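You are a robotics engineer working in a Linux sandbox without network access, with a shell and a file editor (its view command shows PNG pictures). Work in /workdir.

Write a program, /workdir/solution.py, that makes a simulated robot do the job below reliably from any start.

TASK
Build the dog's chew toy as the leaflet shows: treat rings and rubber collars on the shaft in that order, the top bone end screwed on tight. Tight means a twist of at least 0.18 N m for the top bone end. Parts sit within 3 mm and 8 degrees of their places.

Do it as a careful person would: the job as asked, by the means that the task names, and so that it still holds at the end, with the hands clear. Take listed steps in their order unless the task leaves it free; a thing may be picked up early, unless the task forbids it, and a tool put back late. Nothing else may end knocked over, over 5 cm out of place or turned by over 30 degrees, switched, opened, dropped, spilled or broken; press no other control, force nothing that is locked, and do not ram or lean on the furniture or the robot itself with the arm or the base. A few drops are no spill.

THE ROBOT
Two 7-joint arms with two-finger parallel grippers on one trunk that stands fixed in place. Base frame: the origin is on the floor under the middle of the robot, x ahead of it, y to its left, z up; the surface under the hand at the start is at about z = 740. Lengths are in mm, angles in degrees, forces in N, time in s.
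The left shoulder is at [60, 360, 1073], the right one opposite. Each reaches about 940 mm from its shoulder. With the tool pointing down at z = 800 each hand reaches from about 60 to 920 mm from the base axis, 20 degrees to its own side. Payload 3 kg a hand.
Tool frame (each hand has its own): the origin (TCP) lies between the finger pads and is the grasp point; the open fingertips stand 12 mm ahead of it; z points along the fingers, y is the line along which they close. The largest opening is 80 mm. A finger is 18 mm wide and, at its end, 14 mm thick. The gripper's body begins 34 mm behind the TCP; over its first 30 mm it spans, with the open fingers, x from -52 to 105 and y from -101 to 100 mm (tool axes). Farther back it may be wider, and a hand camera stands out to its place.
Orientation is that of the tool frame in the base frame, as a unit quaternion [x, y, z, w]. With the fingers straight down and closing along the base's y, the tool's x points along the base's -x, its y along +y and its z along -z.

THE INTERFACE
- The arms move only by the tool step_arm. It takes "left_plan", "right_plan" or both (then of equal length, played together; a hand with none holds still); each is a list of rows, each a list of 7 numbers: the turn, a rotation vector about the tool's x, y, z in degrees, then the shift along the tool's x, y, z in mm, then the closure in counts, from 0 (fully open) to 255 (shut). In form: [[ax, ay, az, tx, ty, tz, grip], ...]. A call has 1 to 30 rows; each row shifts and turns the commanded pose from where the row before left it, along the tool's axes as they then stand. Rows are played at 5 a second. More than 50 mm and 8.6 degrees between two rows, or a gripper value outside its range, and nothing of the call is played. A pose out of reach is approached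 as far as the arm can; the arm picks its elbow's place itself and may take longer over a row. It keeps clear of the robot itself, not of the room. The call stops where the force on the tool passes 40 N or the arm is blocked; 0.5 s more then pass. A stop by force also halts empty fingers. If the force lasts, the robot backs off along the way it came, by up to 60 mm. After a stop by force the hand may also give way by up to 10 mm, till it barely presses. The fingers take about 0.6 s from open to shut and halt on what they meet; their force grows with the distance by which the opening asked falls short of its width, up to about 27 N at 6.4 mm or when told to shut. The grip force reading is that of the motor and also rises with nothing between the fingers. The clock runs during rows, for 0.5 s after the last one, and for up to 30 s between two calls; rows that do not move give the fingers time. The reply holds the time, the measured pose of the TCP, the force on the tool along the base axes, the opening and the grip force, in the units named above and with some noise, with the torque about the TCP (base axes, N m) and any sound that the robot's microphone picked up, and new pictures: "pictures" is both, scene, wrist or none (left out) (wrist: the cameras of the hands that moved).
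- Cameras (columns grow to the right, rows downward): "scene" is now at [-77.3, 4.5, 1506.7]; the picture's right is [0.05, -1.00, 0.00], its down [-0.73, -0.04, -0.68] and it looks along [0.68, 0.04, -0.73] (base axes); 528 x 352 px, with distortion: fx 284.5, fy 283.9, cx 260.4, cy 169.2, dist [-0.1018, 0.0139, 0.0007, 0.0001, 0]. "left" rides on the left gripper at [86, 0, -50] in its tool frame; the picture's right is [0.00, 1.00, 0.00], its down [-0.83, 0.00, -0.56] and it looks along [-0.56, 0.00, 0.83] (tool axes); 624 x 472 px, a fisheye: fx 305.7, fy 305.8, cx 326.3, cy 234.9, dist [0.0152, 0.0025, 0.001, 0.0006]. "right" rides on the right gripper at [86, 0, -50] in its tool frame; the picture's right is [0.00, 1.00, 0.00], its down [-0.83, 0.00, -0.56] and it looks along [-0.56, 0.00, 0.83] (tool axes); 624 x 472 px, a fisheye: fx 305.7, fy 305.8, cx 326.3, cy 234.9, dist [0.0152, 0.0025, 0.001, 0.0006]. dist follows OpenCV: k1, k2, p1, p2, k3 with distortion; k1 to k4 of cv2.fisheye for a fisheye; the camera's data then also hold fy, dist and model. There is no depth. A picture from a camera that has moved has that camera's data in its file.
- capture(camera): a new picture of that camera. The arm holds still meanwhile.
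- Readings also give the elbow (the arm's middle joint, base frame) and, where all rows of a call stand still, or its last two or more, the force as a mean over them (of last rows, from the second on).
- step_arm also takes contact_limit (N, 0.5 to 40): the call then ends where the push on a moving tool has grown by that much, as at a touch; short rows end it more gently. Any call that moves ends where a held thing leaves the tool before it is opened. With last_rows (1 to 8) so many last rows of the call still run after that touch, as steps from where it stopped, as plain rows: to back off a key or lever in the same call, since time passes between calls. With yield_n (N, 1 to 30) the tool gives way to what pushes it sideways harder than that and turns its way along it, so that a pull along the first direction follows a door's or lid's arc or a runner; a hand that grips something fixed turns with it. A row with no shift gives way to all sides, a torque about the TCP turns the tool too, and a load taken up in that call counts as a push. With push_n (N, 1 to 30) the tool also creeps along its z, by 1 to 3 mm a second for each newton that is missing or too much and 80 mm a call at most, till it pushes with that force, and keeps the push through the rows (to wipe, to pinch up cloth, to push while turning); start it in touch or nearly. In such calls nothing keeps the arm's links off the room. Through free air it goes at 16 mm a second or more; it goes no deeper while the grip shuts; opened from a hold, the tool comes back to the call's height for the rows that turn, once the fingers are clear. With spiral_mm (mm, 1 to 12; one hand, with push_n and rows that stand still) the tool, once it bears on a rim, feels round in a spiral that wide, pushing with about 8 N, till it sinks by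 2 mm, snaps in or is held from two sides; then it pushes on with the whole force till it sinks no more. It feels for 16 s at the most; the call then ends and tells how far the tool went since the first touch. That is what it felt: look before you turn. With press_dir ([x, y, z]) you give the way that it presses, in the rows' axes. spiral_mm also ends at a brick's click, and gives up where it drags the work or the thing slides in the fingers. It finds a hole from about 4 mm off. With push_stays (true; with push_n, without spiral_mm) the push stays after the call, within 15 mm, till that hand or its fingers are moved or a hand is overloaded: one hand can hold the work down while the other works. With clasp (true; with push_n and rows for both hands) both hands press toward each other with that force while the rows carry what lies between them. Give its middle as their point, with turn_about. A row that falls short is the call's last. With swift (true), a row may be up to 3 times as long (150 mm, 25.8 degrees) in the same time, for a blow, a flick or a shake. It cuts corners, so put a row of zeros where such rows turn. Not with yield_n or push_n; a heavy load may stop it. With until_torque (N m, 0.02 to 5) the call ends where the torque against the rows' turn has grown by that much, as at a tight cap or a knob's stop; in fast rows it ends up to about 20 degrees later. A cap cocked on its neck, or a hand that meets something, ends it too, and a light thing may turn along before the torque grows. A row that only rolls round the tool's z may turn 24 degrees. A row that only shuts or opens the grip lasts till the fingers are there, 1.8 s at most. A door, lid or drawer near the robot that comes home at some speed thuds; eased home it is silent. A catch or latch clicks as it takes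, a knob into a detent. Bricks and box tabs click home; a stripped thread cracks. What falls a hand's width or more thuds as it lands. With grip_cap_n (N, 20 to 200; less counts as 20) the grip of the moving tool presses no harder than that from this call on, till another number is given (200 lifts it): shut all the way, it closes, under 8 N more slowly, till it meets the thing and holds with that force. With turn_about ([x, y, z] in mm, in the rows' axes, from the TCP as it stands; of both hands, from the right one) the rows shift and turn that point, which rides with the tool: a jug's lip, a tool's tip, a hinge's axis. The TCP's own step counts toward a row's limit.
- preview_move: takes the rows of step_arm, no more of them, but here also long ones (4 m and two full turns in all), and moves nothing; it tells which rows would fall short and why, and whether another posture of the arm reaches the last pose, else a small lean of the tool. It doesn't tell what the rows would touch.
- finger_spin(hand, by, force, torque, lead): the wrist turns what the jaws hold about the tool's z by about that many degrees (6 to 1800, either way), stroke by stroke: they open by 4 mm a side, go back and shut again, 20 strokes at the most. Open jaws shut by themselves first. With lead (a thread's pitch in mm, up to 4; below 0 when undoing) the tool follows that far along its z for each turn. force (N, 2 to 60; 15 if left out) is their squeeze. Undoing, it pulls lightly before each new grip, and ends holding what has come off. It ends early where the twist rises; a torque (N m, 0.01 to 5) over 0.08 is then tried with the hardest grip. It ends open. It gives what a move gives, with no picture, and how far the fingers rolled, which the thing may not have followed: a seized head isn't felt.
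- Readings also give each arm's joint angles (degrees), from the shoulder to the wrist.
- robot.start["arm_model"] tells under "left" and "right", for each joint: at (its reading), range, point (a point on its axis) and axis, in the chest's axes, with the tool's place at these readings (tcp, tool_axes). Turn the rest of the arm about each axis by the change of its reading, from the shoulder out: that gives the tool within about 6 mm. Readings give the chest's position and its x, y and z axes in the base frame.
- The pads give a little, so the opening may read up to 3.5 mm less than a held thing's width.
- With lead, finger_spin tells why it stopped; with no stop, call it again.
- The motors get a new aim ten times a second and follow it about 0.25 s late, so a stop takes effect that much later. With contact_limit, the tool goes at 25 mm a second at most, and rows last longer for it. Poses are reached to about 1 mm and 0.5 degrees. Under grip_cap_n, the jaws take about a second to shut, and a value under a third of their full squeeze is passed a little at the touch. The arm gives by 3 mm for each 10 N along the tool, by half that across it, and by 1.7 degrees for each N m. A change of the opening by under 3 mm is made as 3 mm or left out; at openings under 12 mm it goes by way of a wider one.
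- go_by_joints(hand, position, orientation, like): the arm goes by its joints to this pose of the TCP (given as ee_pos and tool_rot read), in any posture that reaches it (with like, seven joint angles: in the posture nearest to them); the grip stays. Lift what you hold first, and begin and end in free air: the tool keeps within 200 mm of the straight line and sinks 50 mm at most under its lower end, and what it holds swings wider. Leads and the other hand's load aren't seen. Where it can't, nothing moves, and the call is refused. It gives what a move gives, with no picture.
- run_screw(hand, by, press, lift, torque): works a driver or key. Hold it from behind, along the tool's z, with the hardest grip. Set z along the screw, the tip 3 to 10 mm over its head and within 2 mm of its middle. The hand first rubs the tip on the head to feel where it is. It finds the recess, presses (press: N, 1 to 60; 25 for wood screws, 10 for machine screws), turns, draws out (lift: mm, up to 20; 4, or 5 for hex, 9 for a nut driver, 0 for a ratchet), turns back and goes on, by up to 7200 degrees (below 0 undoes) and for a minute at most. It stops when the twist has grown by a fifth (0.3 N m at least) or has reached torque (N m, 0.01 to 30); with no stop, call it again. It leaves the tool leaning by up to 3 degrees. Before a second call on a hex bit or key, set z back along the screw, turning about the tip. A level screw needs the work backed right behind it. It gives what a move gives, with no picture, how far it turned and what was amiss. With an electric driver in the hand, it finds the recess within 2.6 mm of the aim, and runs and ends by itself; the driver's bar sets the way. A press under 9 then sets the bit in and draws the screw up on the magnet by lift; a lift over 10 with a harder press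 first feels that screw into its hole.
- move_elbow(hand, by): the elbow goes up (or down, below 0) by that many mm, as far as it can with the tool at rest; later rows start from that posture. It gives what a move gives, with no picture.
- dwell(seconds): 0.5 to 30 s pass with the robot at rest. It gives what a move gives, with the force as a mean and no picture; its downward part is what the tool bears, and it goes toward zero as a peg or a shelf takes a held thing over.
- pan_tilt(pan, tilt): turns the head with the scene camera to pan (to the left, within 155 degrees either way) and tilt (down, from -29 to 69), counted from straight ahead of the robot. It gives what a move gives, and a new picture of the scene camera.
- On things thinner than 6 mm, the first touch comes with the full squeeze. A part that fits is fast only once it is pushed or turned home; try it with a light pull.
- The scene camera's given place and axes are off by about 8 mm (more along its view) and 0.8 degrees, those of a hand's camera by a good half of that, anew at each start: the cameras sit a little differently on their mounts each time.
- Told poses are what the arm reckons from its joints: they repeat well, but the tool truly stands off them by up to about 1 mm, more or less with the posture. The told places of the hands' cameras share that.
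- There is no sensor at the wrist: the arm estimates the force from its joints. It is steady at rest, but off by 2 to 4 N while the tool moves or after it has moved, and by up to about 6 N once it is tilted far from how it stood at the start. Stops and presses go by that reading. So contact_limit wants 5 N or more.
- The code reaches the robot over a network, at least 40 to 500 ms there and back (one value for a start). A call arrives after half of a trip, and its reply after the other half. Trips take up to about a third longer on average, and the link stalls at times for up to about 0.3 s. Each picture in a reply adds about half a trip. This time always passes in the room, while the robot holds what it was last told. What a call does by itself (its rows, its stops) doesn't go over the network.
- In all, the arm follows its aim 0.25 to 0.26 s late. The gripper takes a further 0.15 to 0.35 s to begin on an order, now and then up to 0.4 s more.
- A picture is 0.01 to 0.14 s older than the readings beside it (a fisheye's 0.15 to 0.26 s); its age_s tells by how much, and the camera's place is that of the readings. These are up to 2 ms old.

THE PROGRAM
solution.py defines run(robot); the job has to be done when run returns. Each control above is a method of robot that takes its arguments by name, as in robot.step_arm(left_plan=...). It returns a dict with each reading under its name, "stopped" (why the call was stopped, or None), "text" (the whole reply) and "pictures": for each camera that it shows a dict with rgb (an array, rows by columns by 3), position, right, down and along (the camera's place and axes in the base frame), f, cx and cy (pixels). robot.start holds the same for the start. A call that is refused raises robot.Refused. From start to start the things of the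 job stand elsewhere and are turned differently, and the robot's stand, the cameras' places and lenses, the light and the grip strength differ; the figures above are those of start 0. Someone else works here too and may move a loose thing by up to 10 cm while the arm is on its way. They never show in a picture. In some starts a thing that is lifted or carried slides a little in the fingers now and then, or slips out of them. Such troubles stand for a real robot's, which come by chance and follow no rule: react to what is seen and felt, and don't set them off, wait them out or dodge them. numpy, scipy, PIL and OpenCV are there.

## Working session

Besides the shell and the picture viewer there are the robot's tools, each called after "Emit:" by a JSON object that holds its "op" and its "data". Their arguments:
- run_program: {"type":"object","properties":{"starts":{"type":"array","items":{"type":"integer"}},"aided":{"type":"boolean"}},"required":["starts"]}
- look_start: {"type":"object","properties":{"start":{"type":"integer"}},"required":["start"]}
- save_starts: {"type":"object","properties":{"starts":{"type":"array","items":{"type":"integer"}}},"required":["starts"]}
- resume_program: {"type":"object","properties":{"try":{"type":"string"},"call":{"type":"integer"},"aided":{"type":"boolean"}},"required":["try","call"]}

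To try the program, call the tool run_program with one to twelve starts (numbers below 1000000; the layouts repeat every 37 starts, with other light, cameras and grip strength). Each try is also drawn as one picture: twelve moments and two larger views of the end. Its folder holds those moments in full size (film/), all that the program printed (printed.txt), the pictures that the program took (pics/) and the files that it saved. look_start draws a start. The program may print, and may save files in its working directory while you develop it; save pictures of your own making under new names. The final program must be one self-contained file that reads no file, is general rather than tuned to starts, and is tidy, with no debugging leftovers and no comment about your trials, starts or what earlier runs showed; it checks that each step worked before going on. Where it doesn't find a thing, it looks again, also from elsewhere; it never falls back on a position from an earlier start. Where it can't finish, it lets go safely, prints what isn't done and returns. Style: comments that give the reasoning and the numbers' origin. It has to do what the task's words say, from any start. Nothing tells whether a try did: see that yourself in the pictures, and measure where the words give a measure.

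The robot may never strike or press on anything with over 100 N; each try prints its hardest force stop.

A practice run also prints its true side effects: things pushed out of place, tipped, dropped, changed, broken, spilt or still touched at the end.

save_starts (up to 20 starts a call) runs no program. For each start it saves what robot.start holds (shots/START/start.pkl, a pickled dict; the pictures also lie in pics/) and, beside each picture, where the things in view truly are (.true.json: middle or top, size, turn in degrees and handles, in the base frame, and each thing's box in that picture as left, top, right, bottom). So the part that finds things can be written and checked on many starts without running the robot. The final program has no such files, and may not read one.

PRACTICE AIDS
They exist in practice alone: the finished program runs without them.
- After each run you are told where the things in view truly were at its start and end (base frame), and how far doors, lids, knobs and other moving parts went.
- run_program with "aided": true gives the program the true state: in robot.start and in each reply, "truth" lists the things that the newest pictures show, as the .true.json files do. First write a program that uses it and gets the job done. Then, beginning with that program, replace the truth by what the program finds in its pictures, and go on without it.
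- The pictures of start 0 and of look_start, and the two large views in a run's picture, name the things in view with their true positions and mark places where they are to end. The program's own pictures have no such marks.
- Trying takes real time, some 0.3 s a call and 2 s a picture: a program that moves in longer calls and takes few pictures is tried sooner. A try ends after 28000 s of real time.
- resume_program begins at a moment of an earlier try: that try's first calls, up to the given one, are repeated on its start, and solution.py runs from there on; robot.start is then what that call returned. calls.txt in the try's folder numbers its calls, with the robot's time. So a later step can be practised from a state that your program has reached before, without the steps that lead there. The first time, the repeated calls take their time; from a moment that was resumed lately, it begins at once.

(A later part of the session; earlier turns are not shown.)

Emit:
{"op": "run_program", "data": {"starts": [554,555,556,557,558,559,560,561,562,563,564,565], "aided": false}}

```text
start 554: the program ran to its end; ended at 868 s after 516 calls; force stops 0; side effects: none; picture: runs/042_start554/film.png
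truly, at the start (base frame, mm): bone shaft middle [640.0, -19.0, 819.0], turned -20.0 degrees; rawhide ring middle [761.0, -165.0, 756.0], turned -94.0 degrees; blue rubber collar middle [596.0, 292.0, 759.0], turned -55.0 degrees; sweet potato ring middle [702.0, 168.0, 756.0], turned 73.0 degrees; green rubber collar middle [625.0, -240.0, 759.0], turned 165.0 degrees; sweet potato ring middle [547.0, -110.0, 756.0], turned -23.0 degrees; purple rubber collar middle [523.0, -31.0, 757.0], turned -82.0 degrees; rawhide ring middle [728.0, 90.0, 756.0], turned -74.0 degrees; red rubber collar middle [820.0, 67.0, 759.0], turned -105.0 degrees; top bone end middle [812.0, -50.0, 765.0], turned 149.0 degrees; chew toy parts board middle [690.0, -3.0, 746.0], turned -90.0 degrees
truly, at the end (base frame, mm): bone shaft middle [640.0, -24.0, 819.0], turned -43.0 degrees; rawhide ring middle [639.0, -24.0, 854.0], turned -97.0 degrees; blue rubber collar middle [639.0, -24.0, 794.0], turned -164.0 degrees; sweet potato ring middle [640.0, -24.0, 830.0], turned -31.0 degrees; green rubber collar middle [640.0, -24.0, 818.0], turned 177.0 degrees; sweet potato ring middle [640.0, -24.0, 806.0], turned -41.0 degrees; purple rubber collar middle [639.0, -24.0, 842.0], turned 118.0 degrees; rawhide ring middle [639.0, -24.0, 782.0], turned -171.0 degrees; red rubber collar middle [639.0, -24.0, 866.0], turned 147.0 degrees; top bone end middle [640.0, -24.0, 887.0], turned -47.0 degrees
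truly, parts that move: brown carton back top flap turns from 90 (shut) to 0 (open) degrees: 0 at the start, 0 to 0 on the way, 0 at the end
the rawhide ring is on the shaft
the blue collar is on the shaft
the sweet potato ring is on the shaft
the green collar is on the shaft
the sweet potato ring is not where it was
the sweet potato ring is on the shaft
the purple collar is on the shaft
the rawhide ring is on the shaft
the red collar is on the shaft
the top has gone 17 degrees past snug, under 0.65 N m
done: the chew toy is built and its top is tight

start 555: the program ran to its end; ended at 791 s after 433 calls; force stops 0; side effects: none; picture: runs/042_start555/film.png
truly, at the start (base frame, mm): bone shaft middle [635.0, 45.0, 819.0], turned -91.0 degrees; rawhide ring middle [734.0, -166.0, 756.0], turned -116.0 degrees; blue rubber collar middle [546.0, 86.0, 759.0], turned -93.0 degrees; sweet potato ring middle [729.0, 211.0, 756.0], turned 5.0 degrees; green rubber collar middle [558.0, -237.0, 759.0], turned -133.0 degrees; sweet potato ring middle [548.0, -33.0, 756.0], turned 124.0 degrees; purple rubber collar middle [586.0, 190.0, 759.0], turned 94.0 degrees; rawhide ring middle [642.0, -149.0, 756.0], turned 96.0 degrees; red rubber collar middle [721.0, -64.0, 759.0], turned 99.0 degrees; top bone end middle [808.0, -65.0, 765.0], turned -112.0 degrees; chew toy parts board middle [685.0, 44.0, 746.0], turned -91.0 degrees
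truly, at the end (base frame, mm): bone shaft middle [633.0, 45.0, 819.0], turned 76.0 degrees; rawhide ring middle [632.0, 45.0, 854.0], turned 39.0 degrees; blue rubber collar middle [633.0, 45.0, 794.0], turned 84.0 degrees; sweet potato ring middle [633.0, 45.0, 830.0], turned 158.0 degrees; green rubber collar middle [633.0, 45.0, 818.0], turned 36.0 degrees; sweet potato ring middle [633.0, 45.0, 806.0], turned -86.0 degrees; purple rubber collar middle [632.0, 45.0, 842.0], turned -104.0 degrees; rawhide ring middle [633.0, 45.0, 782.0], turned -104.0 degrees; red rubber collar middle [632.0, 45.0, 866.0], turned -91.0 degrees; top bone end middle [633.0, 45.0, 887.0], turned 71.0 degrees
the rawhide ring is on the shaft
the blue collar is on the shaft
the sweet potato ring is on the shaft
the green collar is on the shaft
the sweet potato ring is on the shaft
the purple collar is on the shaft
the rawhide ring is on the shaft
the red collar is on the shaft
the top has gone 17 degrees past snug, under 0.71 N m
done: the chew toy is built and its top is tight

start 556: the program ran to its end; ended at 1034 s after 595 calls; force stops 0; side effects: none; picture: runs/042_start556/film.png
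truly, at the start (base frame, mm): bone shaft middle [726.0, -245.0, 819.0], turned 80.0 degrees; rawhide ring middle [827.0, -142.0, 756.0], turned 99.0 degrees; blue rubber collar middle [575.0, 245.0, 759.0], turned 162.0 degrees; sweet potato ring middle [871.0, -48.0, 756.0], turned -53.0 degrees; green rubber collar middle [562.0, -93.0, 757.0], turned -173.0 degrees; sweet potato ring middle [626.0, 132.0, 756.0], turned 173.0 degrees; purple rubber collar middle [597.0, 5.0, 759.0], turned -70.0 degrees; rawhide ring middle [726.0, 205.0, 756.0], turned -103.0 degrees; red rubber collar middle [825.0, 121.0, 759.0], turned -112.0 degrees; top bone end middle [788.0, 10.0, 765.0], turned 84.0 degrees
truly, at the end (base frame, mm): bone shaft middle [720.0, -247.0, 819.0], turned 59.0 degrees; rawhide ring middle [721.0, -247.0, 782.0], turned 63.0 degrees; blue rubber collar middle [720.0, -247.0, 794.0], turned 97.0 degrees; sweet potato ring middle [720.0, -247.0, 806.0], turned -84.0 degrees; green rubber collar middle [720.0, -247.0, 818.0], turned -61.0 degrees; sweet potato ring middle [720.0, -247.0, 830.0], turned 115.0 degrees; purple rubber collar middle [720.0, -247.0, 842.0], turned -116.0 degrees; rawhide ring middle [720.0, -247.0, 854.0], turned -171.0 degrees; red rubber collar middle [721.0, -247.0, 866.0], turned -174.0 degrees; top bone end middle [720.0, -247.0, 887.0], turned 62.0 degrees
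the rawhide ring is on the shaft
the blue collar is on the shaft
the sweet potato ring is on the shaft
the green collar is on the shaft
the sweet potato ring is no longer between the fingers
the sweet potato ring is on the shaft
the purple collar is on the shaft
the rawhide ring is on the shaft
the red collar is on the shaft
the top has gone 24 degrees past snug, under 0.78 N m
done: the chew toy is built and its top is tight

start 557: the program ran to its end; ended at 696 s after 436 calls; force stops 0; side effects: none; picture: runs/042_start557/film.png
truly, at the start (base frame, mm): bone shaft middle [635.0, -70.0, 819.0], turned -90.0 degrees; rawhide ring middle [643.0, -284.0, 756.0], turned 28.0 degrees; blue rubber collar middle [547.0, -63.0, 759.0], turned 173.0 degrees; sweet potato ring middle [809.0, 73.0, 756.0], turned 32.0 degrees; green rubber collar middle [627.0, 22.0, 759.0], turned -55.0 degrees; sweet potato ring middle [551.0, -251.0, 756.0], turned 146.0 degrees; purple rubber collar middle [558.0, 144.0, 759.0], turned -177.0 degrees; rawhide ring middle [722.0, 67.0, 756.0], turned 74.0 degrees; red rubber collar middle [718.0, -57.0, 759.0], turned 41.0 degrees; top bone end middle [794.0, -171.0, 765.0], turned -32.0 degrees; chew toy parts board middle [685.0, -70.0, 746.0], turned -90.0 degrees
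truly, at the end (base frame, mm): bone shaft middle [630.0, -70.0, 819.0], turned -109.0 degrees; rawhide ring middle [630.0, -70.0, 854.0], turned 5.0 degrees; blue rubber collar middle [630.0, -70.0, 794.0], turned 132.0 degrees; sweet potato ring middle [630.0, -71.0, 830.0], turned 9.0 degrees; green rubber collar middle [630.0, -70.0, 818.0], turned -48.0 degrees; sweet potato ring middle [630.0, -70.0, 806.0], turned 129.0 degrees; purple rubber collar middle [630.0, -70.0, 842.0], turned 159.0 degrees; rawhide ring middle [630.0, -70.0, 782.0], turned 57.0 degrees; red rubber collar middle [630.0, -70.0, 866.0], turned 24.0 degrees; top bone end middle [630.0, -70.0, 887.0], turned 65.0 degrees
the rawhide ring is on the shaft
the blue collar is on the shaft
the sweet potato ring is on the shaft
the green collar is on the shaft
the sweet potato ring is on the shaft
the purple collar is on the shaft
the rawhide ring is on the shaft
the red collar is on the shaft
the top has gone 24 degrees past snug, under 0.63 N m
done: the chew toy is built and its top is tight

start 558: the program ran to its end; ended at 811 s after 447 calls; force stops 0; side effects: none; picture: runs/042_start558/film.png
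truly, at the start (base frame, mm): bone shaft middle [635.0, 30.0, 819.0], turned -90.0 degrees; rawhide ring middle [667.0, -104.0, 756.0], turned -20.0 degrees; blue rubber collar middle [516.0, 222.0, 756.0], turned 132.0 degrees; sweet potato ring middle [701.0, 35.0, 756.0], turned 73.0 degrees; green rubber collar middle [579.0, -234.0, 759.0], turned 114.0 degrees; sweet potato ring middle [527.0, 71.0, 756.0], turned -47.0 degrees; purple rubber collar middle [629.0, 307.0, 759.0], turned -135.0 degrees; rawhide ring middle [787.0, 248.0, 756.0], turned -173.0 degrees; red rubber collar middle [828.0, 28.0, 759.0], turned 33.0 degrees; top bone end middle [763.0, -77.0, 765.0], turned -170.0 degrees; chew toy parts board middle [685.0, 30.0, 746.0], turned -90.0 degrees
truly, at the end (base frame, mm): bone shaft middle [636.0, 26.0, 819.0], turned 87.0 degrees; rawhide ring middle [637.0, 26.0, 782.0], turned 150.0 degrees; blue rubber collar middle [637.0, 26.0, 794.0], turned -68.0 degrees; sweet potato ring middle [637.0, 26.0, 806.0], turned -98.0 degrees; green rubber collar middle [637.0, 25.0, 818.0], turned -63.0 degrees; sweet potato ring middle [636.0, 25.0, 830.0], turned 139.0 degrees; purple rubber collar middle [636.0, 26.0, 842.0], turned 27.0 degrees; rawhide ring middle [637.0, 26.0, 854.0], turned -10.0 degrees; red rubber collar middle [637.0, 26.0, 866.0], turned -157.0 degrees; top bone end middle [636.0, 26.0, 887.0], turned 93.0 degrees
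truly, parts that move: brown carton back top flap turns from 90 (shut) to 0 (open) degrees: 0 at the start, 0 to 0 on the way, 0 at the end; brown carton right top flap turns from 90 (shut) to 0 (open) degrees: -0 at the start, -0 to -0 on the way, -0 at the end
the rawhide ring is on the shaft
the blue collar is on the shaft
the sweet potato ring is on the shaft
the green collar is on the shaft
the sweet potato ring is on the shaft
the purple collar is on the shaft
the rawhide ring is on the shaft
the red collar is on the shaft
the top has gone 12 degrees past snug, under 0.66 N m
done: the chew toy is built and its top is tight

start 559: the program ran to its end; ended at 1039 s after 519 calls; force stops 0; side effects: none; picture: runs/042_start559/film.png
truly, at the start (base frame, mm): bone shaft middle [637.0, 114.0, 819.0], turned 4.0 degrees; rawhide ring middle [655.0, -161.0, 756.0], turned 73.0 degrees; blue rubber collar middle [532.0, -99.0, 759.0], turned 26.0 degrees; sweet potato ring middle [646.0, 12.0, 756.0], turned -83.0 degrees; green rubber collar middle [535.0, -6.0, 759.0], turned -143.0 degrees; sweet potato ring middle [590.0, -232.0, 756.0], turned -1.0 degrees; purple rubber collar middle [592.0, 280.0, 759.0], turned -14.0 degrees; rawhide ring middle [796.0, 187.0, 756.0], turned 122.0 degrees; red rubber collar middle [722.0, -79.0, 759.0], turned 177.0 degrees; top bone end middle [741.0, 82.0, 765.0], turned -126.0 degrees; chew toy parts board middle [689.0, 50.0, 746.0], turned -92.0 degrees
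truly, at the end (base frame, mm): bone shaft middle [636.0, 116.0, 819.0], turned -14.0 degrees; rawhide ring middle [636.0, 115.0, 854.0], turned 108.0 degrees; blue rubber collar middle [636.0, 116.0, 794.0], turned -5.0 degrees; sweet potato ring middle [636.0, 116.0, 806.0], turned -134.0 degrees; green rubber collar middle [636.0, 115.0, 818.0], turned 166.0 degrees; sweet potato ring middle [636.0, 115.0, 830.0], turned 49.0 degrees; purple rubber collar middle [636.0, 116.0, 842.0], turned -100.0 degrees; rawhide ring middle [636.0, 116.0, 782.0], turned 50.0 degrees; red rubber collar middle [636.0, 115.0, 866.0], turned -150.0 degrees; top bone end middle [636.0, 116.0, 887.0], turned 169.0 degrees
the rawhide ring is no longer between the fingers
the rawhide ring is on the shaft
the blue collar is no longer between the fingers
the blue collar is no longer between the fingers
the blue collar is on the shaft
the sweet potato ring is on the shaft
the green collar is on the shaft
the sweet potato ring is on the shaft
the purple collar is on the shaft
the rawhide ring is on the shaft
the red collar is on the shaft
the top has gone 17 degrees past snug, under 0.65 N m
done: the chew toy is built and its top is tight

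start 560: the program ran to its end; ended at 691 s after 428 calls; force stops 0; side effects: none; picture: runs/042_start560/film.png
truly, at the start (base frame, mm): bone shaft middle [638.0, -49.0, 819.0], turned -90.0 degrees; rawhide ring middle [692.0, -162.0, 756.0], turned 91.0 degrees; blue rubber collar middle [593.0, 41.0, 759.0], turned -79.0 degrees; sweet potato ring middle [758.0, 148.0, 756.0], turned 71.0 degrees; green rubber collar middle [539.0, -107.0, 759.0], turned -162.0 degrees; sweet potato ring middle [626.0, -217.0, 756.0], turned 88.0 degrees; purple rubber collar middle [592.0, 180.0, 759.0], turned -140.0 degrees; rawhide ring middle [701.0, -32.0, 756.0], turned -89.0 degrees; red rubber collar middle [795.0, -103.0, 759.0], turned -75.0 degrees; top bone end middle [789.0, -230.0, 765.0], turned -162.0 degrees; chew toy parts board middle [688.0, -49.0, 746.0], turned -90.0 degrees; chew toy leaflet middle [982.0, -220.0, 873.0], turned -87.0 degrees
truly, at the end (base frame, mm): bone shaft middle [637.0, -51.0, 819.0], turned -90.0 degrees; rawhide ring middle [637.0, -51.0, 854.0], turned 110.0 degrees; blue rubber collar middle [638.0, -51.0, 794.0], turned -68.0 degrees; sweet potato ring middle [637.0, -51.0, 830.0], turned 69.0 degrees; green rubber collar middle [637.0, -51.0, 818.0], turned -170.0 degrees; sweet potato ring middle [638.0, -51.0, 806.0], turned 90.0 degrees; purple rubber collar middle [637.0, -51.0, 842.0], turned -144.0 degrees; rawhide ring middle [637.0, -51.0, 782.0], turned -87.0 degrees; red rubber collar middle [637.0, -51.0, 866.0], turned -87.0 degrees; top bone end middle [637.0, -51.0, 887.0], turned -92.0 degrees
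the rawhide ring is on the shaft
the blue collar is on the shaft
the sweet potato ring is on the shaft
the green collar is not where it was
the green collar is on the shaft
the sweet potato ring is on the shaft
the purple collar is on the shaft
the rawhide ring is on the shaft
the red collar is on the shaft
the top has gone 22 degrees past snug, under 0.67 N m
done: the chew toy is built and its top is tight

start 561: the program ran to its end; ended at 891 s after 523 calls; force stops 0; side effects: none; picture: runs/042_start561/film.png
truly, at the start (base frame, mm): bone shaft middle [700.0, 253.0, 819.0], turned 98.0 degrees; rawhide ring middle [821.0, -195.0, 756.0], turned -93.0 degrees; blue rubber collar middle [569.0, 244.0, 759.0], turned -90.0 degrees; sweet potato ring middle [769.0, 73.0, 756.0], turned -91.0 degrees; green rubber collar middle [614.0, -276.0, 759.0], turned -103.0 degrees; sweet potato ring middle [547.0, -149.0, 756.0], turned -117.0 degrees; purple rubber collar middle [528.0, 181.0, 759.0], turned 177.0 degrees; rawhide ring middle [698.0, 117.0, 756.0], turned -94.0 degrees; red rubber collar middle [829.0, -90.0, 759.0], turned 176.0 degrees; top bone end middle [647.0, -20.0, 765.0], turned 72.0 degrees; chew toy parts board middle [691.0, -40.0, 746.0], turned -88.0 degrees
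truly, at the end (base frame, mm): bone shaft middle [701.0, 254.0, 819.0], turned -104.0 degrees; rawhide ring middle [700.0, 254.0, 854.0], turned 67.0 degrees; blue rubber collar middle [701.0, 255.0, 794.0], turned 62.0 degrees; sweet potato ring middle [701.0, 254.0, 806.0], turned 73.0 degrees; green rubber collar middle [700.0, 254.0, 818.0], turned 95.0 degrees; sweet potato ring middle [701.0, 254.0, 830.0], turned 79.0 degrees; purple rubber collar middle [701.0, 254.0, 842.0], turned -19.0 degrees; rawhide ring middle [701.0, 254.0, 782.0], turned 75.0 degrees; red rubber collar middle [700.0, 254.0, 866.0], turned -19.0 degrees; top bone end middle [701.0, 254.0, 887.0], turned -100.0 degrees
truly, parts that move: brown carton front top flap turns from 90 (shut) to 0 (open) degrees: 0 at the start, 0 to 0 on the way, 0 at the end; brown carton left top flap turns from 90 (shut) to 0 (open) degrees: 0 at the start, 0 to 0 on the way, 0 at the end; brown carton back top flap turns from 90 (shut) to 0 (open) degrees: 0 at the start, 0 to 0 on the way, 0 at the end
the rawhide ring is on the shaft
the blue collar is on the shaft
the sweet potato ring is on the shaft
the green collar is on the shaft
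the sweet potato ring is on the shaft
the purple collar is on the shaft
the rawhide ring is no longer between the fingers
the rawhide ring is on the shaft
the red collar is on the shaft
the top has gone 12 degrees past snug, under 0.71 N m
done: the chew toy is built and its top is tight

start 562: the program ran to its end; ended at 940 s after 485 calls; force stops 0; side effects: none; picture: runs/042_start562/film.png
truly, at the start (base frame, mm): bone shaft middle [631.0, -6.0, 819.0], turned 87.0 degrees; rawhide ring middle [744.0, -221.0, 756.0], turned 128.0 degrees; blue rubber collar middle [530.0, -116.0, 759.0], turned 152.0 degrees; sweet potato ring middle [799.0, 9.0, 756.0], turned 6.0 degrees; green rubber collar middle [592.0, -235.0, 759.0], turned 96.0 degrees; sweet potato ring middle [528.0, 101.0, 756.0], turned -79.0 degrees; purple rubber collar middle [630.0, 205.0, 759.0], turned -61.0 degrees; rawhide ring middle [796.0, 85.0, 756.0], turned -172.0 degrees; red rubber collar middle [832.0, -84.0, 759.0], turned -147.0 degrees; top bone end middle [654.0, 84.0, 765.0], turned -178.0 degrees
truly, at the end (base frame, mm): bone shaft middle [632.0, -6.0, 819.0], turned -104.0 degrees; rawhide ring middle [632.0, -6.0, 854.0], turned -73.0 degrees; blue rubber collar middle [632.0, -6.0, 794.0], turned -59.0 degrees; sweet potato ring middle [633.0, -6.0, 830.0], turned 175.0 degrees; green rubber collar middle [632.0, -6.0, 818.0], turned -99.0 degrees; sweet potato ring middle [632.0, -5.0, 806.0], turned 100.0 degrees; purple rubber collar middle [633.0, -6.0, 842.0], turned 96.0 degrees; rawhide ring middle [632.0, -5.0, 782.0], turned 15.0 degrees; red rubber collar middle [632.0, -6.0, 866.0], turned 5.0 degrees; top bone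 end middle [632.0, -6.0, 887.0], turned -110.0 degrees
truly, parts that move: brown carton back top flap turns from 90 (shut) to 0 (open) degrees: 0 at the start, 0 to 0 on the way, 0 at the end
the rawhide ring is on the shaft
the blue collar is on the shaft
the sweet potato ring is on the shaft
the green collar is on the shaft
the sweet potato ring is on the shaft
the purple collar is on the shaft
the rawhide ring is on the shaft
the red collar is on the shaft
the top has gone 19 degrees past snug, under 0.65 N m
done: the chew toy is built and its top is tight

start 563: the program ran to its end; ended at 781 s after 483 calls; force stops 0; side effects: none; picture: runs/042_start563/film.png
truly, at the start (base frame, mm): bone shaft middle [684.0, -36.0, 819.0], turned -92.0 degrees; rawhide ring middle [857.0, -118.0, 756.0], turned -78.0 degrees; blue rubber collar middle [657.0, 259.0, 759.0], turned 125.0 degrees; sweet potato ring middle [795.0, 168.0, 756.0], turned -20.0 degrees; green rubber collar middle [662.0, -284.0, 759.0], turned 169.0 degrees; sweet potato ring middle [611.0, 3.0, 756.0], turned -28.0 degrees; purple rubber collar middle [578.0, -132.0, 759.0], turned -90.0 degrees; rawhide ring middle [820.0, -197.0, 756.0], turned 52.0 degrees; red rubber collar middle [847.0, -27.0, 759.0], turned 169.0 degrees; top bone end middle [739.0, -170.0, 765.0], turned -110.0 degrees; chew toy parts board middle [734.0, -38.0, 746.0], turned -92.0 degrees
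truly, at the end (base frame, mm): bone shaft middle [683.0, -36.0, 819.0], turned 85.0 degrees; rawhide ring middle [683.0, -36.0, 854.0], turned 118.0 degrees; blue rubber collar middle [683.0, -36.0, 794.0], turned -72.0 degrees; sweet potato ring middle [683.0, -36.0, 830.0], turned 140.0 degrees; green rubber collar middle [683.0, -36.0, 818.0], turned -8.0 degrees; sweet potato ring middle [683.0, -36.0, 806.0], turned 153.0 degrees; purple rubber collar middle [683.0, -36.0, 842.0], turned 79.0 degrees; rawhide ring middle [683.0, -36.0, 782.0], turned -125.0 degrees; red rubber collar middle [683.0, -36.0, 866.0], turned -54.0 degrees; top bone end middle [683.0, -36.0, 887.0], turned 80.0 degrees
the rawhide ring is on the shaft
the blue collar is on the shaft
the sweet potato ring is on the shaft
the green collar is on the shaft
the sweet potato ring is on the shaft
the purple collar is on the shaft
the rawhide ring is on the shaft
the red collar is on the shaft
the top has gone 20 degrees past snug, under 0.59 N m
done: the chew toy is built and its top is tight

start 564: the program ran to its end; ended at 876 s after 510 calls; force stops 0; side effects: none; picture: runs/042_start564/film.png
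truly, at the start (base frame, mm): bone shaft middle [687.0, -77.0, 819.0], turned -93.0 degrees; rawhide ring middle [863.0, -212.0, 756.0], turned 158.0 degrees; blue rubber collar middle [602.0, 22.0, 759.0], turned 78.0 degrees; sweet potato ring middle [741.0, 87.0, 756.0], turned -27.0 degrees; green rubber collar middle [629.0, -315.0, 759.0], turned -35.0 degrees; sweet potato ring middle [624.0, -117.0, 756.0], turned -7.0 degrees; purple rubber collar middle [590.0, 85.0, 759.0], turned -8.0 degrees; rawhide ring middle [850.0, -14.0, 756.0], turned -93.0 degrees; red rubber collar middle [695.0, -171.0, 759.0], turned -177.0 degrees; top bone end middle [747.0, -72.0, 765.0], turned -93.0 degrees; chew toy parts board middle [737.0, -80.0, 746.0], turned -93.0 degrees
truly, at the end (base frame, mm): bone shaft middle [683.0, -76.0, 819.0], turned 70.0 degrees; rawhide ring middle [683.0, -75.0, 854.0], turned -47.0 degrees; blue rubber collar middle [683.0, -76.0, 794.0], turned 101.0 degrees; sweet potato ring middle [683.0, -76.0, 806.0], turned 128.0 degrees; green rubber collar middle [683.0, -75.0, 818.0], turned 137.0 degrees; sweet potato ring middle [683.0, -75.0, 830.0], turned 143.0 degrees; purple rubber collar middle [684.0, -75.0, 842.0], turned 156.0 degrees; rawhide ring middle [683.0, -75.0, 782.0], turned 75.0 degrees; red rubber collar middle [684.0, -75.0, 866.0], turned -31.0 degrees; top bone end middle [683.0, -76.0, 887.0], turned 70.0 degrees
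truly, parts that move: brown carton back top flap turns from 90 (shut) to 0 (open) degrees: 0 at the start, 0 to 0 on the way, 0 at the end; brown carton right top flap turns from 90 (shut) to 0 (open) degrees: -0 at the start, -0 to -0 on the way, -0 at the end
the rawhide ring is not where it was
the rawhide ring is on the shaft
the blue collar is on the shaft
the sweet potato ring is on the shaft
the green collar is on the shaft
the sweet potato ring is on the shaft
the purple collar is on the shaft
the rawhide ring is on the shaft
the red collar is on the shaft
the top has gone 21 degrees past snug, under 0.75 N m
done: the chew toy is built and its top is tight

start 565: the program ran to its end; ended at 1121 s after 607 calls; force stops 0; side effects: none; picture: runs/042_start565/film.png
truly, at the start (base frame, mm): bone shaft middle [657.0, -260.0, 819.0], turned -49.0 degrees; rawhide ring middle [769.0, -193.0, 756.0], turned 44.0 degrees; blue rubber collar middle [512.0, 162.0, 757.0], turned 159.0 degrees; sweet potato ring middle [759.0, 199.0, 756.0], turned -50.0 degrees; green rubber collar middle [578.0, -250.0, 759.0], turned 88.0 degrees; sweet potato ring middle [526.0, -35.0, 756.0], turned 32.0 degrees; purple rubber collar middle [557.0, 253.0, 759.0], turned 75.0 degrees; rawhide ring middle [651.0, -2.0, 756.0], turned -77.0 degrees; red rubber collar middle [730.0, -31.0, 759.0], turned 161.0 degrees; top bone end middle [814.0, -1.0, 765.0], turned -69.0 degrees; chew toy parts board middle [677.0, 20.0, 746.0], turned -91.0 degrees
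truly, at the end (base frame, mm): bone shaft middle [659.0, -259.0, 819.0], turned -54.0 degrees; rawhide ring middle [659.0, -260.0, 782.0], turned 47.0 degrees; blue rubber collar middle [660.0, -260.0, 794.0], turned 176.0 degrees; sweet potato ring middle [659.0, -259.0, 830.0], turned -93.0 degrees; green rubber collar middle [659.0, -259.0, 818.0], turned 63.0 degrees; sweet potato ring middle [659.0, -260.0, 806.0], turned 7.0 degrees; purple rubber collar middle [660.0, -259.0, 842.0], turned 26.0 degrees; rawhide ring middle [659.0, -259.0, 854.0], turned -98.0 degrees; red rubber collar middle [660.0, -259.0, 866.0], turned 141.0 degrees; top bone end middle [659.0, -259.0, 887.0], turned 128.0 degrees
truly, parts that move: brown carton front top flap turns from 90 (shut) to 0 (open) degrees: 0 at the start, 0 to 0 on the way, 0 at the end
the rawhide ring is on the shaft
the blue collar is on the shaft
the sweet potato ring is on the shaft
the green collar is on the shaft
the sweet potato ring is no longer between the fingers
the sweet potato ring is no longer between the fingers
the sweet potato ring is on the shaft
the purple collar is no longer between the fingers
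the purple collar is on the shaft
the rawhide ring is on the shaft
the red collar is on the shaft
the top has gone 5 degrees past snug, under 0.69 N m
the top has gone 7 degrees past snug, under 0.62 N m
done: the chew toy is built and its top is tight
```

Emit:
{"op": "run_program", "data": {"starts": [566,567,568,569,570,571,572,573,574,575,576,577], "aided": false}}

```text
start 566: the program ran to its end; ended at 975 s after 504 calls; force stops 0; side effects: none; picture: runs/043_start566/film.png
truly, at the start (base frame, mm): bone shaft middle [631.0, 60.0, 819.0], turned -90.0 degrees; rawhide ring middle [747.0, -156.0, 756.0], turned -114.0 degrees; blue rubber collar middle [559.0, 333.0, 759.0], turned -156.0 degrees; sweet potato ring middle [693.0, 158.0, 756.0], turned -13.0 degrees; green rubber collar middle [514.0, -126.0, 757.0], turned -156.0 degrees; sweet potato ring middle [575.0, -229.0, 756.0], turned -6.0 degrees; purple rubber collar middle [513.0, 81.0, 756.0], turned 17.0 degrees; rawhide ring middle [787.0, 140.0, 756.0], turned -58.0 degrees; red rubber collar middle [792.0, -72.0, 759.0], turned 123.0 degrees; top bone end middle [809.0, 47.0, 765.0], turned -30.0 degrees; chew toy parts board middle [681.0, 60.0, 746.0], turned -90.0 degrees; chew toy leaflet middle [975.0, -79.0, 873.0], turned -90.0 degrees
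truly, at the end (base frame, mm): bone shaft middle [634.0, 62.0, 819.0], turned 67.0 degrees; rawhide ring middle [634.0, 62.0, 854.0], turned 29.0 degrees; blue rubber collar middle [634.0, 62.0, 794.0], turned -17.0 degrees; sweet potato ring middle [634.0, 62.0, 806.0], turned 125.0 degrees; green rubber collar middle [634.0, 62.0, 818.0], turned -37.0 degrees; sweet potato ring middle [634.0, 62.0, 830.0], turned 154.0 degrees; purple rubber collar middle [634.0, 62.0, 842.0], turned 149.0 degrees; rawhide ring middle [634.0, 62.0, 782.0], turned 115.0 degrees; red rubber collar middle [634.0, 62.0, 866.0], turned -93.0 degrees; top bone end middle [634.0, 62.0, 887.0], turned 67.0 degrees
the rawhide ring is on the shaft
the blue collar is on the shaft
the sweet potato ring is on the shaft
the green collar is no longer between the fingers
the green collar is on the shaft
the sweet potato ring is on the shaft
the purple collar is on the shaft
the rawhide ring is on the shaft
the red collar is no longer between the fingers
the red collar is on the shaft
the top has gone 17 degrees past snug, under 0.76 N m
done: the chew toy is built and its top is tight

start 567: the program ran to its end; ended at 842 s after 497 calls; force stops 0; side effects: none; picture: runs/043_start567/film.png
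truly, at the start (base frame, mm): bone shaft middle [638.0, 185.0, 819.0], turned -136.0 degrees; rawhide ring middle [742.0, -192.0, 756.0], turned 38.0 degrees; blue rubber collar middle [625.0, 279.0, 759.0], turned -71.0 degrees; sweet potato ring middle [792.0, 100.0, 756.0], turned -88.0 degrees; green rubber collar middle [528.0, -151.0, 759.0], turned 121.0 degrees; sweet potato ring middle [563.0, 91.0, 756.0], turned -126.0 degrees; purple rubber collar middle [566.0, 11.0, 759.0], turned 131.0 degrees; rawhide ring middle [762.0, 200.0, 756.0], turned -20.0 degrees; red rubber collar middle [651.0, -188.0, 759.0], turned 38.0 degrees; top bone end middle [816.0, -43.0, 765.0], turned 108.0 degrees; chew toy parts board middle [684.0, 8.0, 746.0], turned -90.0 degrees
truly, at the end (base frame, mm): bone shaft middle [640.0, 184.0, 819.0], turned 17.0 degrees; rawhide ring middle [640.0, 184.0, 854.0], turned -159.0 degrees; blue rubber collar middle [641.0, 184.0, 794.0], turned 83.0 degrees; sweet potato ring middle [641.0, 184.0, 830.0], turned 49.0 degrees; green rubber collar middle [640.0, 184.0, 818.0], turned -71.0 degrees; sweet potato ring middle [640.0, 184.0, 806.0], turned 66.0 degrees; purple rubber collar middle [640.0, 184.0, 842.0], turned -83.0 degrees; rawhide ring middle [641.0, 184.0, 782.0], turned 115.0 degrees; red rubber collar middle [640.0, 184.0, 866.0], turned -171.0 degrees; top bone end middle [640.0, 184.0, 887.0], turned -175.0 degrees
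truly, parts that move: brown carton front top flap turns from 90 (shut) to 0 (open) degrees: 0 at the start, 0 to 0 on the way, 0 at the end; brown carton left top flap turns from 90 (shut) to 0 (open) degrees: 0 at the start, 0 to 0 on the way, 0 at the end
the rawhide ring is on the shaft
the blue collar is on the shaft
the sweet potato ring is on the shaft
the green collar is on the shaft
the sweet potato ring is on the shaft
the purple collar is on the shaft
the rawhide ring is on the shaft
the red collar is on the shaft
the top has gone 13 degrees past snug, under 0.69 N m
done: the chew toy is built and its top is tight

start 568: the program ran to its end; ended at 870 s after 466 calls; force stops 0; side effects: none; picture: runs/043_start568/film.png
truly, at the start (base frame, mm): bone shaft middle [828.0, -402.0, 819.0], turned -103.0 degrees; rawhide ring middle [871.0, -194.0, 756.0], turned -56.0 degrees; blue rubber collar middle [630.0, -40.0, 759.0], turned -176.0 degrees; sweet potato ring middle [736.0, 36.0, 756.0], turned -90.0 degrees; green rubber collar middle [660.0, -324.0, 759.0], turned -85.0 degrees; sweet potato ring middle [563.0, -232.0, 755.0], turned 33.0 degrees; purple rubber collar middle [609.0, 96.0, 759.0], turned 141.0 degrees; rawhide ring middle [789.0, -146.0, 756.0], turned 147.0 degrees; red rubber collar middle [775.0, -268.0, 759.0], turned -115.0 degrees; top bone end middle [828.0, -31.0, 765.0], turned 32.0 degrees; chew toy parts board middle [727.0, -164.0, 746.0], turned -90.0 degrees
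truly, at the end (base frame, mm): bone shaft middle [828.0, -402.0, 819.0], turned -106.0 degrees; rawhide ring middle [828.0, -402.0, 782.0], turned 8.0 degrees; blue rubber collar middle [828.0, -402.0, 794.0], turned -134.0 degrees; sweet potato ring middle [828.0, -402.0, 830.0], turned -48.0 degrees; green rubber collar middle [828.0, -402.0, 818.0], turned -13.0 degrees; sweet potato ring middle [828.0, -403.0, 806.0], turned 103.0 degrees; purple rubber collar middle [828.0, -403.0, 842.0], turned 171.0 degrees; rawhide ring middle [828.0, -403.0, 854.0], turned 170.0 degrees; red rubber collar middle [828.0, -402.0, 866.0], turned -47.0 degrees; top bone end middle [828.0, -402.0, 887.0], turned 79.0 degrees
the rawhide ring is on the shaft
the blue collar is on the shaft
the sweet potato ring is on the shaft
the green collar is on the shaft
the sweet potato ring is on the shaft
the purple collar is on the shaft
the rawhide ring is not where it was
the rawhide ring is on the shaft
the red collar is on the shaft
the top has gone 16 degrees past snug, under 0.64 N m
done: the chew toy is built and its top is tight

start 569: the program ran to its end; ended at 872 s after 454 calls; force stops 0; side effects: none; picture: runs/043_start569/film.png
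truly, at the start (base frame, mm): bone shaft middle [638.0, -59.0, 819.0], turned -91.0 degrees; rawhide ring middle [819.0, -66.0, 756.0], turned -144.0 degrees; blue rubber collar middle [546.0, 58.0, 759.0], turned 22.0 degrees; sweet potato ring middle [665.0, 143.0, 756.0], turned -57.0 degrees; green rubber collar middle [559.0, -332.0, 759.0], turned -4.0 degrees; sweet potato ring middle [529.0, -73.0, 756.0], turned -58.0 degrees; purple rubber collar middle [572.0, -144.0, 759.0], turned -91.0 degrees; rawhide ring middle [800.0, 88.0, 756.0], turned 73.0 degrees; red rubber collar middle [783.0, -230.0, 759.0], turned 90.0 degrees; top bone end middle [714.0, 4.0, 765.0], turned -66.0 degrees
truly, at the end (base frame, mm): bone shaft middle [638.0, -60.0, 819.0], turned 87.0 degrees; rawhide ring middle [639.0, -60.0, 782.0], turned 30.0 degrees; blue rubber collar middle [639.0, -60.0, 794.0], turned -147.0 degrees; sweet potato ring middle [639.0, -60.0, 830.0], turned 123.0 degrees; green rubber collar middle [638.0, -60.0, 818.0], turned -176.0 degrees; sweet potato ring middle [639.0, -60.0, 806.0], turned 146.0 degrees; purple rubber collar middle [639.0, -60.0, 842.0], turned 81.0 degrees; rawhide ring middle [639.0, -60.0, 854.0], turned -111.0 degrees; red rubber collar middle [639.0, -60.0, 866.0], turned -93.0 degrees; top bone end middle [638.0, -60.0, 887.0], turned 92.0 degrees
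truly, parts that move: brown carton back top flap turns from 90 (shut) to 0 (open) degrees: 0 at the start, 0 to 0 on the way, 0 at the end; brown carton front top flap turns from 90 (shut) to 0 (open) degrees: 0 at the start, 0 to 0 on the way, 0 at the end
the rawhide ring is on the shaft
the blue collar is on the shaft
the sweet potato ring is on the shaft
the green collar is on the shaft
the sweet potato ring is on the shaft
the purple collar is on the shaft
the rawhide ring is on the shaft
the red collar is on the shaft
the top has gone 15 degrees past snug, under 0.59 N m
done: the chew toy is built and its top is tight

start 570: the program ran to its end; ended at 790 s after 489 calls; force stops 0; side effects: none; picture: runs/043_start570/film.png
truly, at the start (base frame, mm): bone shaft middle [631.0, 89.0, 819.0], turned 85.0 degrees; rawhide ring middle [670.0, -135.0, 756.0], turned 61.0 degrees; blue rubber collar middle [539.0, 286.0, 759.0], turned 62.0 degrees; sweet potato ring middle [789.0, 154.0, 756.0], turned 56.0 degrees; green rubber collar middle [533.0, -12.0, 759.0], turned 16.0 degrees; sweet potato ring middle [547.0, 135.0, 756.0], turned 73.0 degrees; purple rubber collar middle [609.0, 276.0, 759.0], turned -88.0 degrees; rawhide ring middle [736.0, 250.0, 756.0], turned -163.0 degrees; red rubber collar middle [803.0, -86.0, 759.0], turned 30.0 degrees; top bone end middle [813.0, 60.0, 765.0], turned -158.0 degrees; chew toy parts board middle [685.0, 78.0, 746.0], turned -88.0 degrees; chew toy leaflet middle [1002.0, -46.0, 873.0], turned -89.0 degrees
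truly, at the end (base frame, mm): bone shaft middle [631.0, 89.0, 819.0], turned -95.0 degrees; rawhide ring middle [631.0, 89.0, 854.0], turned -142.0 degrees; blue rubber collar middle [631.0, 89.0, 794.0], turned -129.0 degrees; sweet potato ring middle [630.0, 89.0, 830.0], turned -134.0 degrees; green rubber collar middle [630.0, 89.0, 818.0], turned 161.0 degrees; sweet potato ring middle [631.0, 89.0, 806.0], turned -115.0 degrees; purple rubber collar middle [630.0, 89.0, 842.0], turned 72.0 degrees; rawhide ring middle [630.0, 89.0, 782.0], turned 2.0 degrees; red rubber collar middle [630.0, 89.0, 866.0], turned -169.0 degrees; top bone end middle [631.0, 89.0, 887.0], turned 80.0 degrees
the rawhide ring is on the shaft
the blue collar is on the shaft
the sweet potato ring is on the shaft
the green collar is on the shaft
the sweet potato ring is on the shaft
the purple collar is on the shaft
the rawhide ring is on the shaft
the red collar is on the shaft
the top bone end is not where it was
the top has gone 23 degrees past snug, under 0.62 N m
done: the chew toy is built and its top is tight

start 571: the program ran to its end; ended at 925 s after 554 calls; force stops 0; side effects: none; picture: runs/043_start571/film.png
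truly, at the start (base frame, mm): bone shaft middle [659.0, -236.0, 819.0], turned 17.0 degrees; rawhide ring middle [774.0, -97.0, 756.0], turned 76.0 degrees; blue rubber collar middle [583.0, 140.0, 759.0], turned -6.0 degrees; sweet potato ring middle [704.0, 213.0, 756.0], turned 6.0 degrees; green rubber collar middle [576.0, -166.0, 759.0], turned 163.0 degrees; sweet potato ring middle [581.0, -11.0, 756.0], turned -42.0 degrees; purple rubber collar middle [586.0, 270.0, 759.0], turned 30.0 degrees; rawhide ring middle [779.0, 53.0, 756.0], turned -139.0 degrees; red rubber collar middle [667.0, -31.0, 759.0], turned 110.0 degrees; top bone end middle [807.0, 184.0, 765.0], turned -81.0 degrees; chew toy parts board middle [674.0, 38.0, 746.0], turned -95.0 degrees
truly, at the end (base frame, mm): bone shaft middle [660.0, -231.0, 819.0], turned 179.0 degrees; rawhide ring middle [660.0, -231.0, 782.0], turned -50.0 degrees; blue rubber collar middle [660.0, -231.0, 794.0], turned -152.0 degrees; sweet potato ring middle [661.0, -231.0, 830.0], turned -152.0 degrees; green rubber collar middle [660.0, -230.0, 818.0], turned 47.0 degrees; sweet potato ring middle [660.0, -231.0, 806.0], turned 179.0 degrees; purple rubber collar middle [661.0, -231.0, 842.0], turned -129.0 degrees; rawhide ring middle [660.0, -230.0, 854.0], turned 69.0 degrees; red rubber collar middle [661.0, -231.0, 866.0], turned -35.0 degrees; top bone end middle [660.0, -231.0, 887.0], turned -178.0 degrees
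the rawhide ring is on the shaft
the blue collar is on the shaft
the sweet potato ring is on the shaft
the green collar is on the shaft
the sweet potato ring is not where it was
the sweet potato ring is on the shaft
the purple collar is on the shaft
the rawhide ring is on the shaft
the red collar is on the shaft
the top has gone 21 degrees past snug, under 0.69 N m
done: the chew toy is built and its top is tight

start 572: the program ran to its end; ended at 859 s after 474 calls; force stops 0; side effects: none; picture: runs/043_start572/film.png
truly, at the start (base frame, mm): bone shaft middle [681.0, -65.0, 819.0], turned 85.0 degrees; rawhide ring middle [771.0, -82.0, 756.0], turned 117.0 degrees; blue rubber collar middle [607.0, 53.0, 759.0], turned -79.0 degrees; sweet potato ring middle [849.0, 34.0, 756.0], turned 17.0 degrees; green rubber collar middle [590.0, -185.0, 759.0], turned -68.0 degrees; sweet potato ring middle [632.0, -270.0, 756.0], turned 72.0 degrees; purple rubber collar middle [583.0, -30.0, 759.0], turned 27.0 degrees; rawhide ring middle [757.0, 31.0, 756.0], turned -154.0 degrees; red rubber collar middle [838.0, -274.0, 759.0], turned 50.0 degrees; top bone end middle [801.0, -173.0, 765.0], turned 177.0 degrees; chew toy parts board middle [730.0, -79.0, 746.0], turned -87.0 degrees
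truly, at the end (base frame, mm): bone shaft middle [678.0, -66.0, 819.0], turned -120.0 degrees; rawhide ring middle [678.0, -66.0, 782.0], turned -93.0 degrees; blue rubber collar middle [678.0, -66.0, 794.0], turned 113.0 degrees; sweet potato ring middle [678.0, -65.0, 830.0], turned 173.0 degrees; green rubber collar middle [678.0, -66.0, 818.0], turned 86.0 degrees; sweet potato ring middle [678.0, -66.0, 806.0], turned -128.0 degrees; purple rubber collar middle [678.0, -65.0, 842.0], turned -168.0 degrees; rawhide ring middle [678.0, -66.0, 854.0], turned -32.0 degrees; red rubber collar middle [678.0, -65.0, 866.0], turned -157.0 degrees; top bone end middle [678.0, -66.0, 887.0], turned 63.0 degrees
the rawhide ring is on the shaft
the blue collar is on the shaft
the sweet potato ring is on the shaft
the green collar is on the shaft
the sweet potato ring is on the shaft
the purple collar is on the shaft
the rawhide ring is on the shaft
the red collar is on the shaft
the top has gone 18 degrees past snug, under 0.64 N m
done: the chew toy is built and its top is tight

start 573: the program ran to its end; ended at 992 s after 535 calls; force stops 0; side effects: none; picture: runs/043_start573/film.png
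truly, at the start (base frame, mm): bone shaft middle [637.0, 39.0, 819.0], turned -88.0 degrees; rawhide ring middle [823.0, -1.0, 756.0], turned 89.0 degrees; blue rubber collar middle [516.0, 225.0, 757.0], turned -111.0 degrees; sweet potato ring middle [721.0, 190.0, 756.0], turned -160.0 degrees; green rubber collar middle [541.0, -86.0, 759.0], turned -113.0 degrees; sweet potato ring middle [589.0, 248.0, 756.0], turned -7.0 degrees; purple rubber collar middle [518.0, 25.0, 756.0], turned 14.0 degrees; rawhide ring middle [796.0, 115.0, 756.0], turned 95.0 degrees; red rubber collar middle [779.0, -121.0, 759.0], turned -86.0 degrees; top bone end middle [681.0, -101.0, 765.0], turned 149.0 degrees; chew toy parts board middle [687.0, 41.0, 746.0], turned -88.0 degrees
truly, at the end (base frame, mm): bone shaft middle [641.0, 40.0, 819.0], turned 77.0 degrees; rawhide ring middle [640.0, 40.0, 854.0], turned -69.0 degrees; blue rubber collar middle [641.0, 40.0, 794.0], turned -44.0 degrees; sweet potato ring middle [640.0, 40.0, 806.0], turned 2.0 degrees; green rubber collar middle [640.0, 40.0, 818.0], turned 44.0 degrees; sweet potato ring middle [640.0, 40.0, 830.0], turned 152.0 degrees; purple rubber collar middle [640.0, 40.0, 842.0], turned 119.0 degrees; rawhide ring middle [641.0, 40.0, 782.0], turned -89.0 degrees; red rubber collar middle [640.0, 40.0, 866.0], turned 65.0 degrees; top bone end middle [641.0, 40.0, 887.0], turned -105.0 degrees
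truly, parts that move: brown carton back top flap turns from 90 (shut) to 0 (open) degrees: 0 at the start, 0 to 0 on the way, 0 at the end
the rawhide ring is on the shaft
the blue collar is not where it was
the blue collar is on the shaft
the sweet potato ring is on the shaft
the green collar is on the shaft
the sweet potato ring is on the shaft
the purple collar is on the shaft
the rawhide ring is on the shaft
the red collar is on the shaft
the top has gone 6 degrees past snug, under 0.68 N m
the top has gone 15 degrees past snug, under 0.79 N m
done: the chew toy is built and its top is tight

start 574: the program ran to its end; ended at 825 s after 497 calls; force stops 0; side effects: none; picture: runs/043_start574/film.png
truly, at the start (base frame, mm): bone shaft middle [685.0, 30.0, 819.0], turned -90.0 degrees; rawhide ring middle [843.0, -192.0, 756.0], turned -131.0 degrees; blue rubber collar middle [607.0, 52.0, 759.0], turned 30.0 degrees; sweet potato ring middle [723.0, 174.0, 756.0], turned -45.0 degrees; green rubber collar middle [642.0, -255.0, 759.0], turned -142.0 degrees; sweet potato ring middle [580.0, -179.0, 756.0], turned 116.0 degrees; purple rubber collar middle [640.0, 252.0, 759.0], turned -176.0 degrees; rawhide ring middle [843.0, 245.0, 756.0], turned -8.0 degrees; red rubber collar middle [731.0, -136.0, 759.0], turned 96.0 degrees; top bone end middle [835.0, 148.0, 765.0], turned -131.0 degrees; chew toy parts board middle [735.0, 30.0, 746.0], turned -90.0 degrees
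truly, at the end (base frame, mm): bone shaft middle [689.0, 33.0, 819.0], turned 74.0 degrees; rawhide ring middle [690.0, 33.0, 854.0], turned 45.0 degrees; blue rubber collar middle [690.0, 33.0, 794.0], turned -151.0 degrees; sweet potato ring middle [690.0, 33.0, 806.0], turned 123.0 degrees; green rubber collar middle [690.0, 33.0, 818.0], turned 38.0 degrees; sweet potato ring middle [690.0, 32.0, 830.0], turned -79.0 degrees; purple rubber collar middle [689.0, 33.0, 842.0], turned -19.0 degrees; rawhide ring middle [690.0, 32.0, 782.0], turned 166.0 degrees; red rubber collar middle [690.0, 33.0, 866.0], turned -110.0 degrees; top bone end middle [689.0, 33.0, 887.0], turned -103.0 degrees
the rawhide ring is on the shaft
the blue collar is on the shaft
the sweet potato ring is on the shaft
the green collar is on the shaft
the sweet potato ring is on the shaft
the purple collar is on the shaft
the rawhide ring is no longer between the fingers
the rawhide ring is on the shaft
the red collar is on the shaft
the top has gone 16 degrees past snug, under 0.73 N m
done: the chew toy is built and its top is tight

start 575: the program ran to its end; ended at 877 s after 497 calls; force stops 0; side effects: none; picture: runs/043_start575/film.png
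truly, at the start (base frame, mm): bone shaft middle [682.0, -7.0, 819.0], turned -88.0 degrees; rawhide ring middle [855.0, -105.0, 756.0], turned 16.0 degrees; blue rubber collar middle [624.0, 279.0, 759.0], turned -108.0 degrees; sweet potato ring middle [813.0, 119.0, 756.0], turned -151.0 degrees; green rubber collar middle [574.0, -34.0, 759.0], turned 95.0 degrees; sweet potato ring middle [563.0, 138.0, 755.0], turned 41.0 degrees; purple rubber collar middle [658.0, 124.0, 759.0], turned 115.0 degrees; rawhide ring middle [756.0, 201.0, 756.0], turned 95.0 degrees; red rubber collar middle [727.0, -206.0, 759.0], turned -164.0 degrees; top bone end middle [851.0, -1.0, 765.0], turned 155.0 degrees; chew toy parts board middle [732.0, -5.0, 746.0], turned -88.0 degrees
truly, at the end (base frame, mm): bone shaft middle [686.0, -5.0, 819.0], turned 74.0 degrees; rawhide ring middle [685.0, -5.0, 782.0], turned 175.0 degrees; blue rubber collar middle [685.0, -5.0, 794.0], turned 50.0 degrees; sweet potato ring middle [685.0, -5.0, 806.0], turned 17.0 degrees; green rubber collar middle [685.0, -5.0, 818.0], turned -114.0 degrees; sweet potato ring middle [685.0, -5.0, 830.0], turned -172.0 degrees; purple rubber collar middle [685.0, -5.0, 842.0], turned -77.0 degrees; rawhide ring middle [685.0, -5.0, 854.0], turned -110.0 degrees; red rubber collar middle [685.0, -5.0, 866.0], turned 0.0 degrees; top bone end middle [686.0, -5.0, 887.0], turned -103.0 degrees
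the rawhide ring is on the shaft
the blue collar is on the shaft
the sweet potato ring is on the shaft
the green collar is on the shaft
the sweet potato ring is on the shaft
the purple collar is on the shaft
the rawhide ring is on the shaft
the red collar is on the shaft
the top has gone 9 degrees past snug, under 0.67 N m
done: the chew toy is built and its top is tight

start 576: the program ran to its end; ended at 837 s after 500 calls; force stops 0; side effects: none; picture: runs/043_start576/film.png
truly, at the start (base frame, mm): bone shaft middle [639.0, -56.0, 819.0], turned -87.0 degrees; rawhide ring middle [795.0, -143.0, 756.0], turned 55.0 degrees; blue rubber collar middle [547.0, 89.0, 759.0], turned 89.0 degrees; sweet potato ring middle [813.0, 31.0, 756.0], turned 135.0 degrees; green rubber collar middle [608.0, -345.0, 759.0], turned 53.0 degrees; sweet potato ring middle [540.0, -9.0, 756.0], turned -169.0 degrees; purple rubber collar middle [572.0, -128.0, 759.0], turned 123.0 degrees; rawhide ring middle [760.0, 160.0, 756.0], turned -69.0 degrees; red rubber collar middle [811.0, -53.0, 759.0], turned -91.0 degrees; top bone end middle [643.0, 41.0, 765.0], turned -17.0 degrees; chew toy parts board middle [689.0, -54.0, 746.0], turned -87.0 degrees
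truly, at the end (base frame, mm): bone shaft middle [641.0, -56.0, 819.0], turned 74.0 degrees; rawhide ring middle [641.0, -56.0, 782.0], turned -145.0 degrees; blue rubber collar middle [641.0, -56.0, 794.0], turned -97.0 degrees; sweet potato ring middle [641.0, -56.0, 830.0], turned -20.0 degrees; green rubber collar middle [641.0, -56.0, 818.0], turned -131.0 degrees; sweet potato ring middle [641.0, -56.0, 806.0], turned 13.0 degrees; purple rubber collar middle [641.0, -56.0, 842.0], turned -82.0 degrees; rawhide ring middle [641.0, -56.0, 854.0], turned 90.0 degrees; red rubber collar middle [641.0, -56.0, 866.0], turned 59.0 degrees; top bone end middle [641.0, -56.0, 887.0], turned 75.0 degrees
the rawhide ring is on the shaft
the blue collar is on the shaft
the sweet potato ring is on the shaft
the green collar is on the shaft
the sweet potato ring is not where it was
the sweet potato ring is on the shaft
the purple collar is on the shaft
the rawhide ring is on the shaft
the red collar is on the shaft
the top has gone 16 degrees past snug, under 0.67 N m
done: the chew toy is built and its top is tight

start 577: the program ran to its end; ended at 856 s after 524 calls; force stops 0; side effects: none; picture: runs/043_start577/film.png
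truly, at the start (base frame, mm): bone shaft middle [657.0, 207.0, 819.0], turned 94.0 degrees; rawhide ring middle [772.0, -224.0, 756.0], turned 134.0 degrees; blue rubber collar middle [554.0, -3.0, 759.0], turned -59.0 degrees; sweet potato ring middle [670.0, 116.0, 756.0], turned -88.0 degrees; green rubber collar middle [522.0, -238.0, 759.0], turned -125.0 degrees; sweet potato ring middle [589.0, -362.0, 756.0], turned -145.0 degrees; purple rubber collar middle [594.0, 184.0, 759.0], turned -148.0 degrees; rawhide ring middle [782.0, 32.0, 756.0], turned -122.0 degrees; red rubber collar middle [812.0, -113.0, 759.0], turned -162.0 degrees; top bone end middle [710.0, -76.0, 765.0], turned -134.0 degrees; chew toy parts board middle [669.0, -85.0, 746.0], turned -88.0 degrees
truly, at the end (base frame, mm): bone shaft middle [658.0, 207.0, 819.0], turned -90.0 degrees; rawhide ring middle [658.0, 208.0, 854.0], turned 11.0 degrees; blue rubber collar middle [658.0, 208.0, 794.0], turned 150.0 degrees; sweet potato ring middle [659.0, 207.0, 806.0], turned 115.0 degrees; green rubber collar middle [659.0, 207.0, 818.0], turned 86.0 degrees; sweet potato ring middle [659.0, 207.0, 830.0], turned 75.0 degrees; purple rubber collar middle [659.0, 207.0, 842.0], turned -8.0 degrees; rawhide ring middle [658.0, 208.0, 782.0], turned 69.0 degrees; red rubber collar middle [658.0, 207.0, 866.0], turned 54.0 degrees; top bone end middle [658.0, 207.0, 887.0], turned -86.0 degrees
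the rawhide ring is on the shaft
the blue collar is on the shaft
the sweet potato ring is on the shaft
the green collar is on the shaft
the sweet potato ring is on the shaft
the purple collar is on the shaft
the rawhide ring is on the shaft
the red collar is on the shaft
the top has gone 13 degrees past snug, under 0.66 N m
done: the chew toy is built and its top is tight
```

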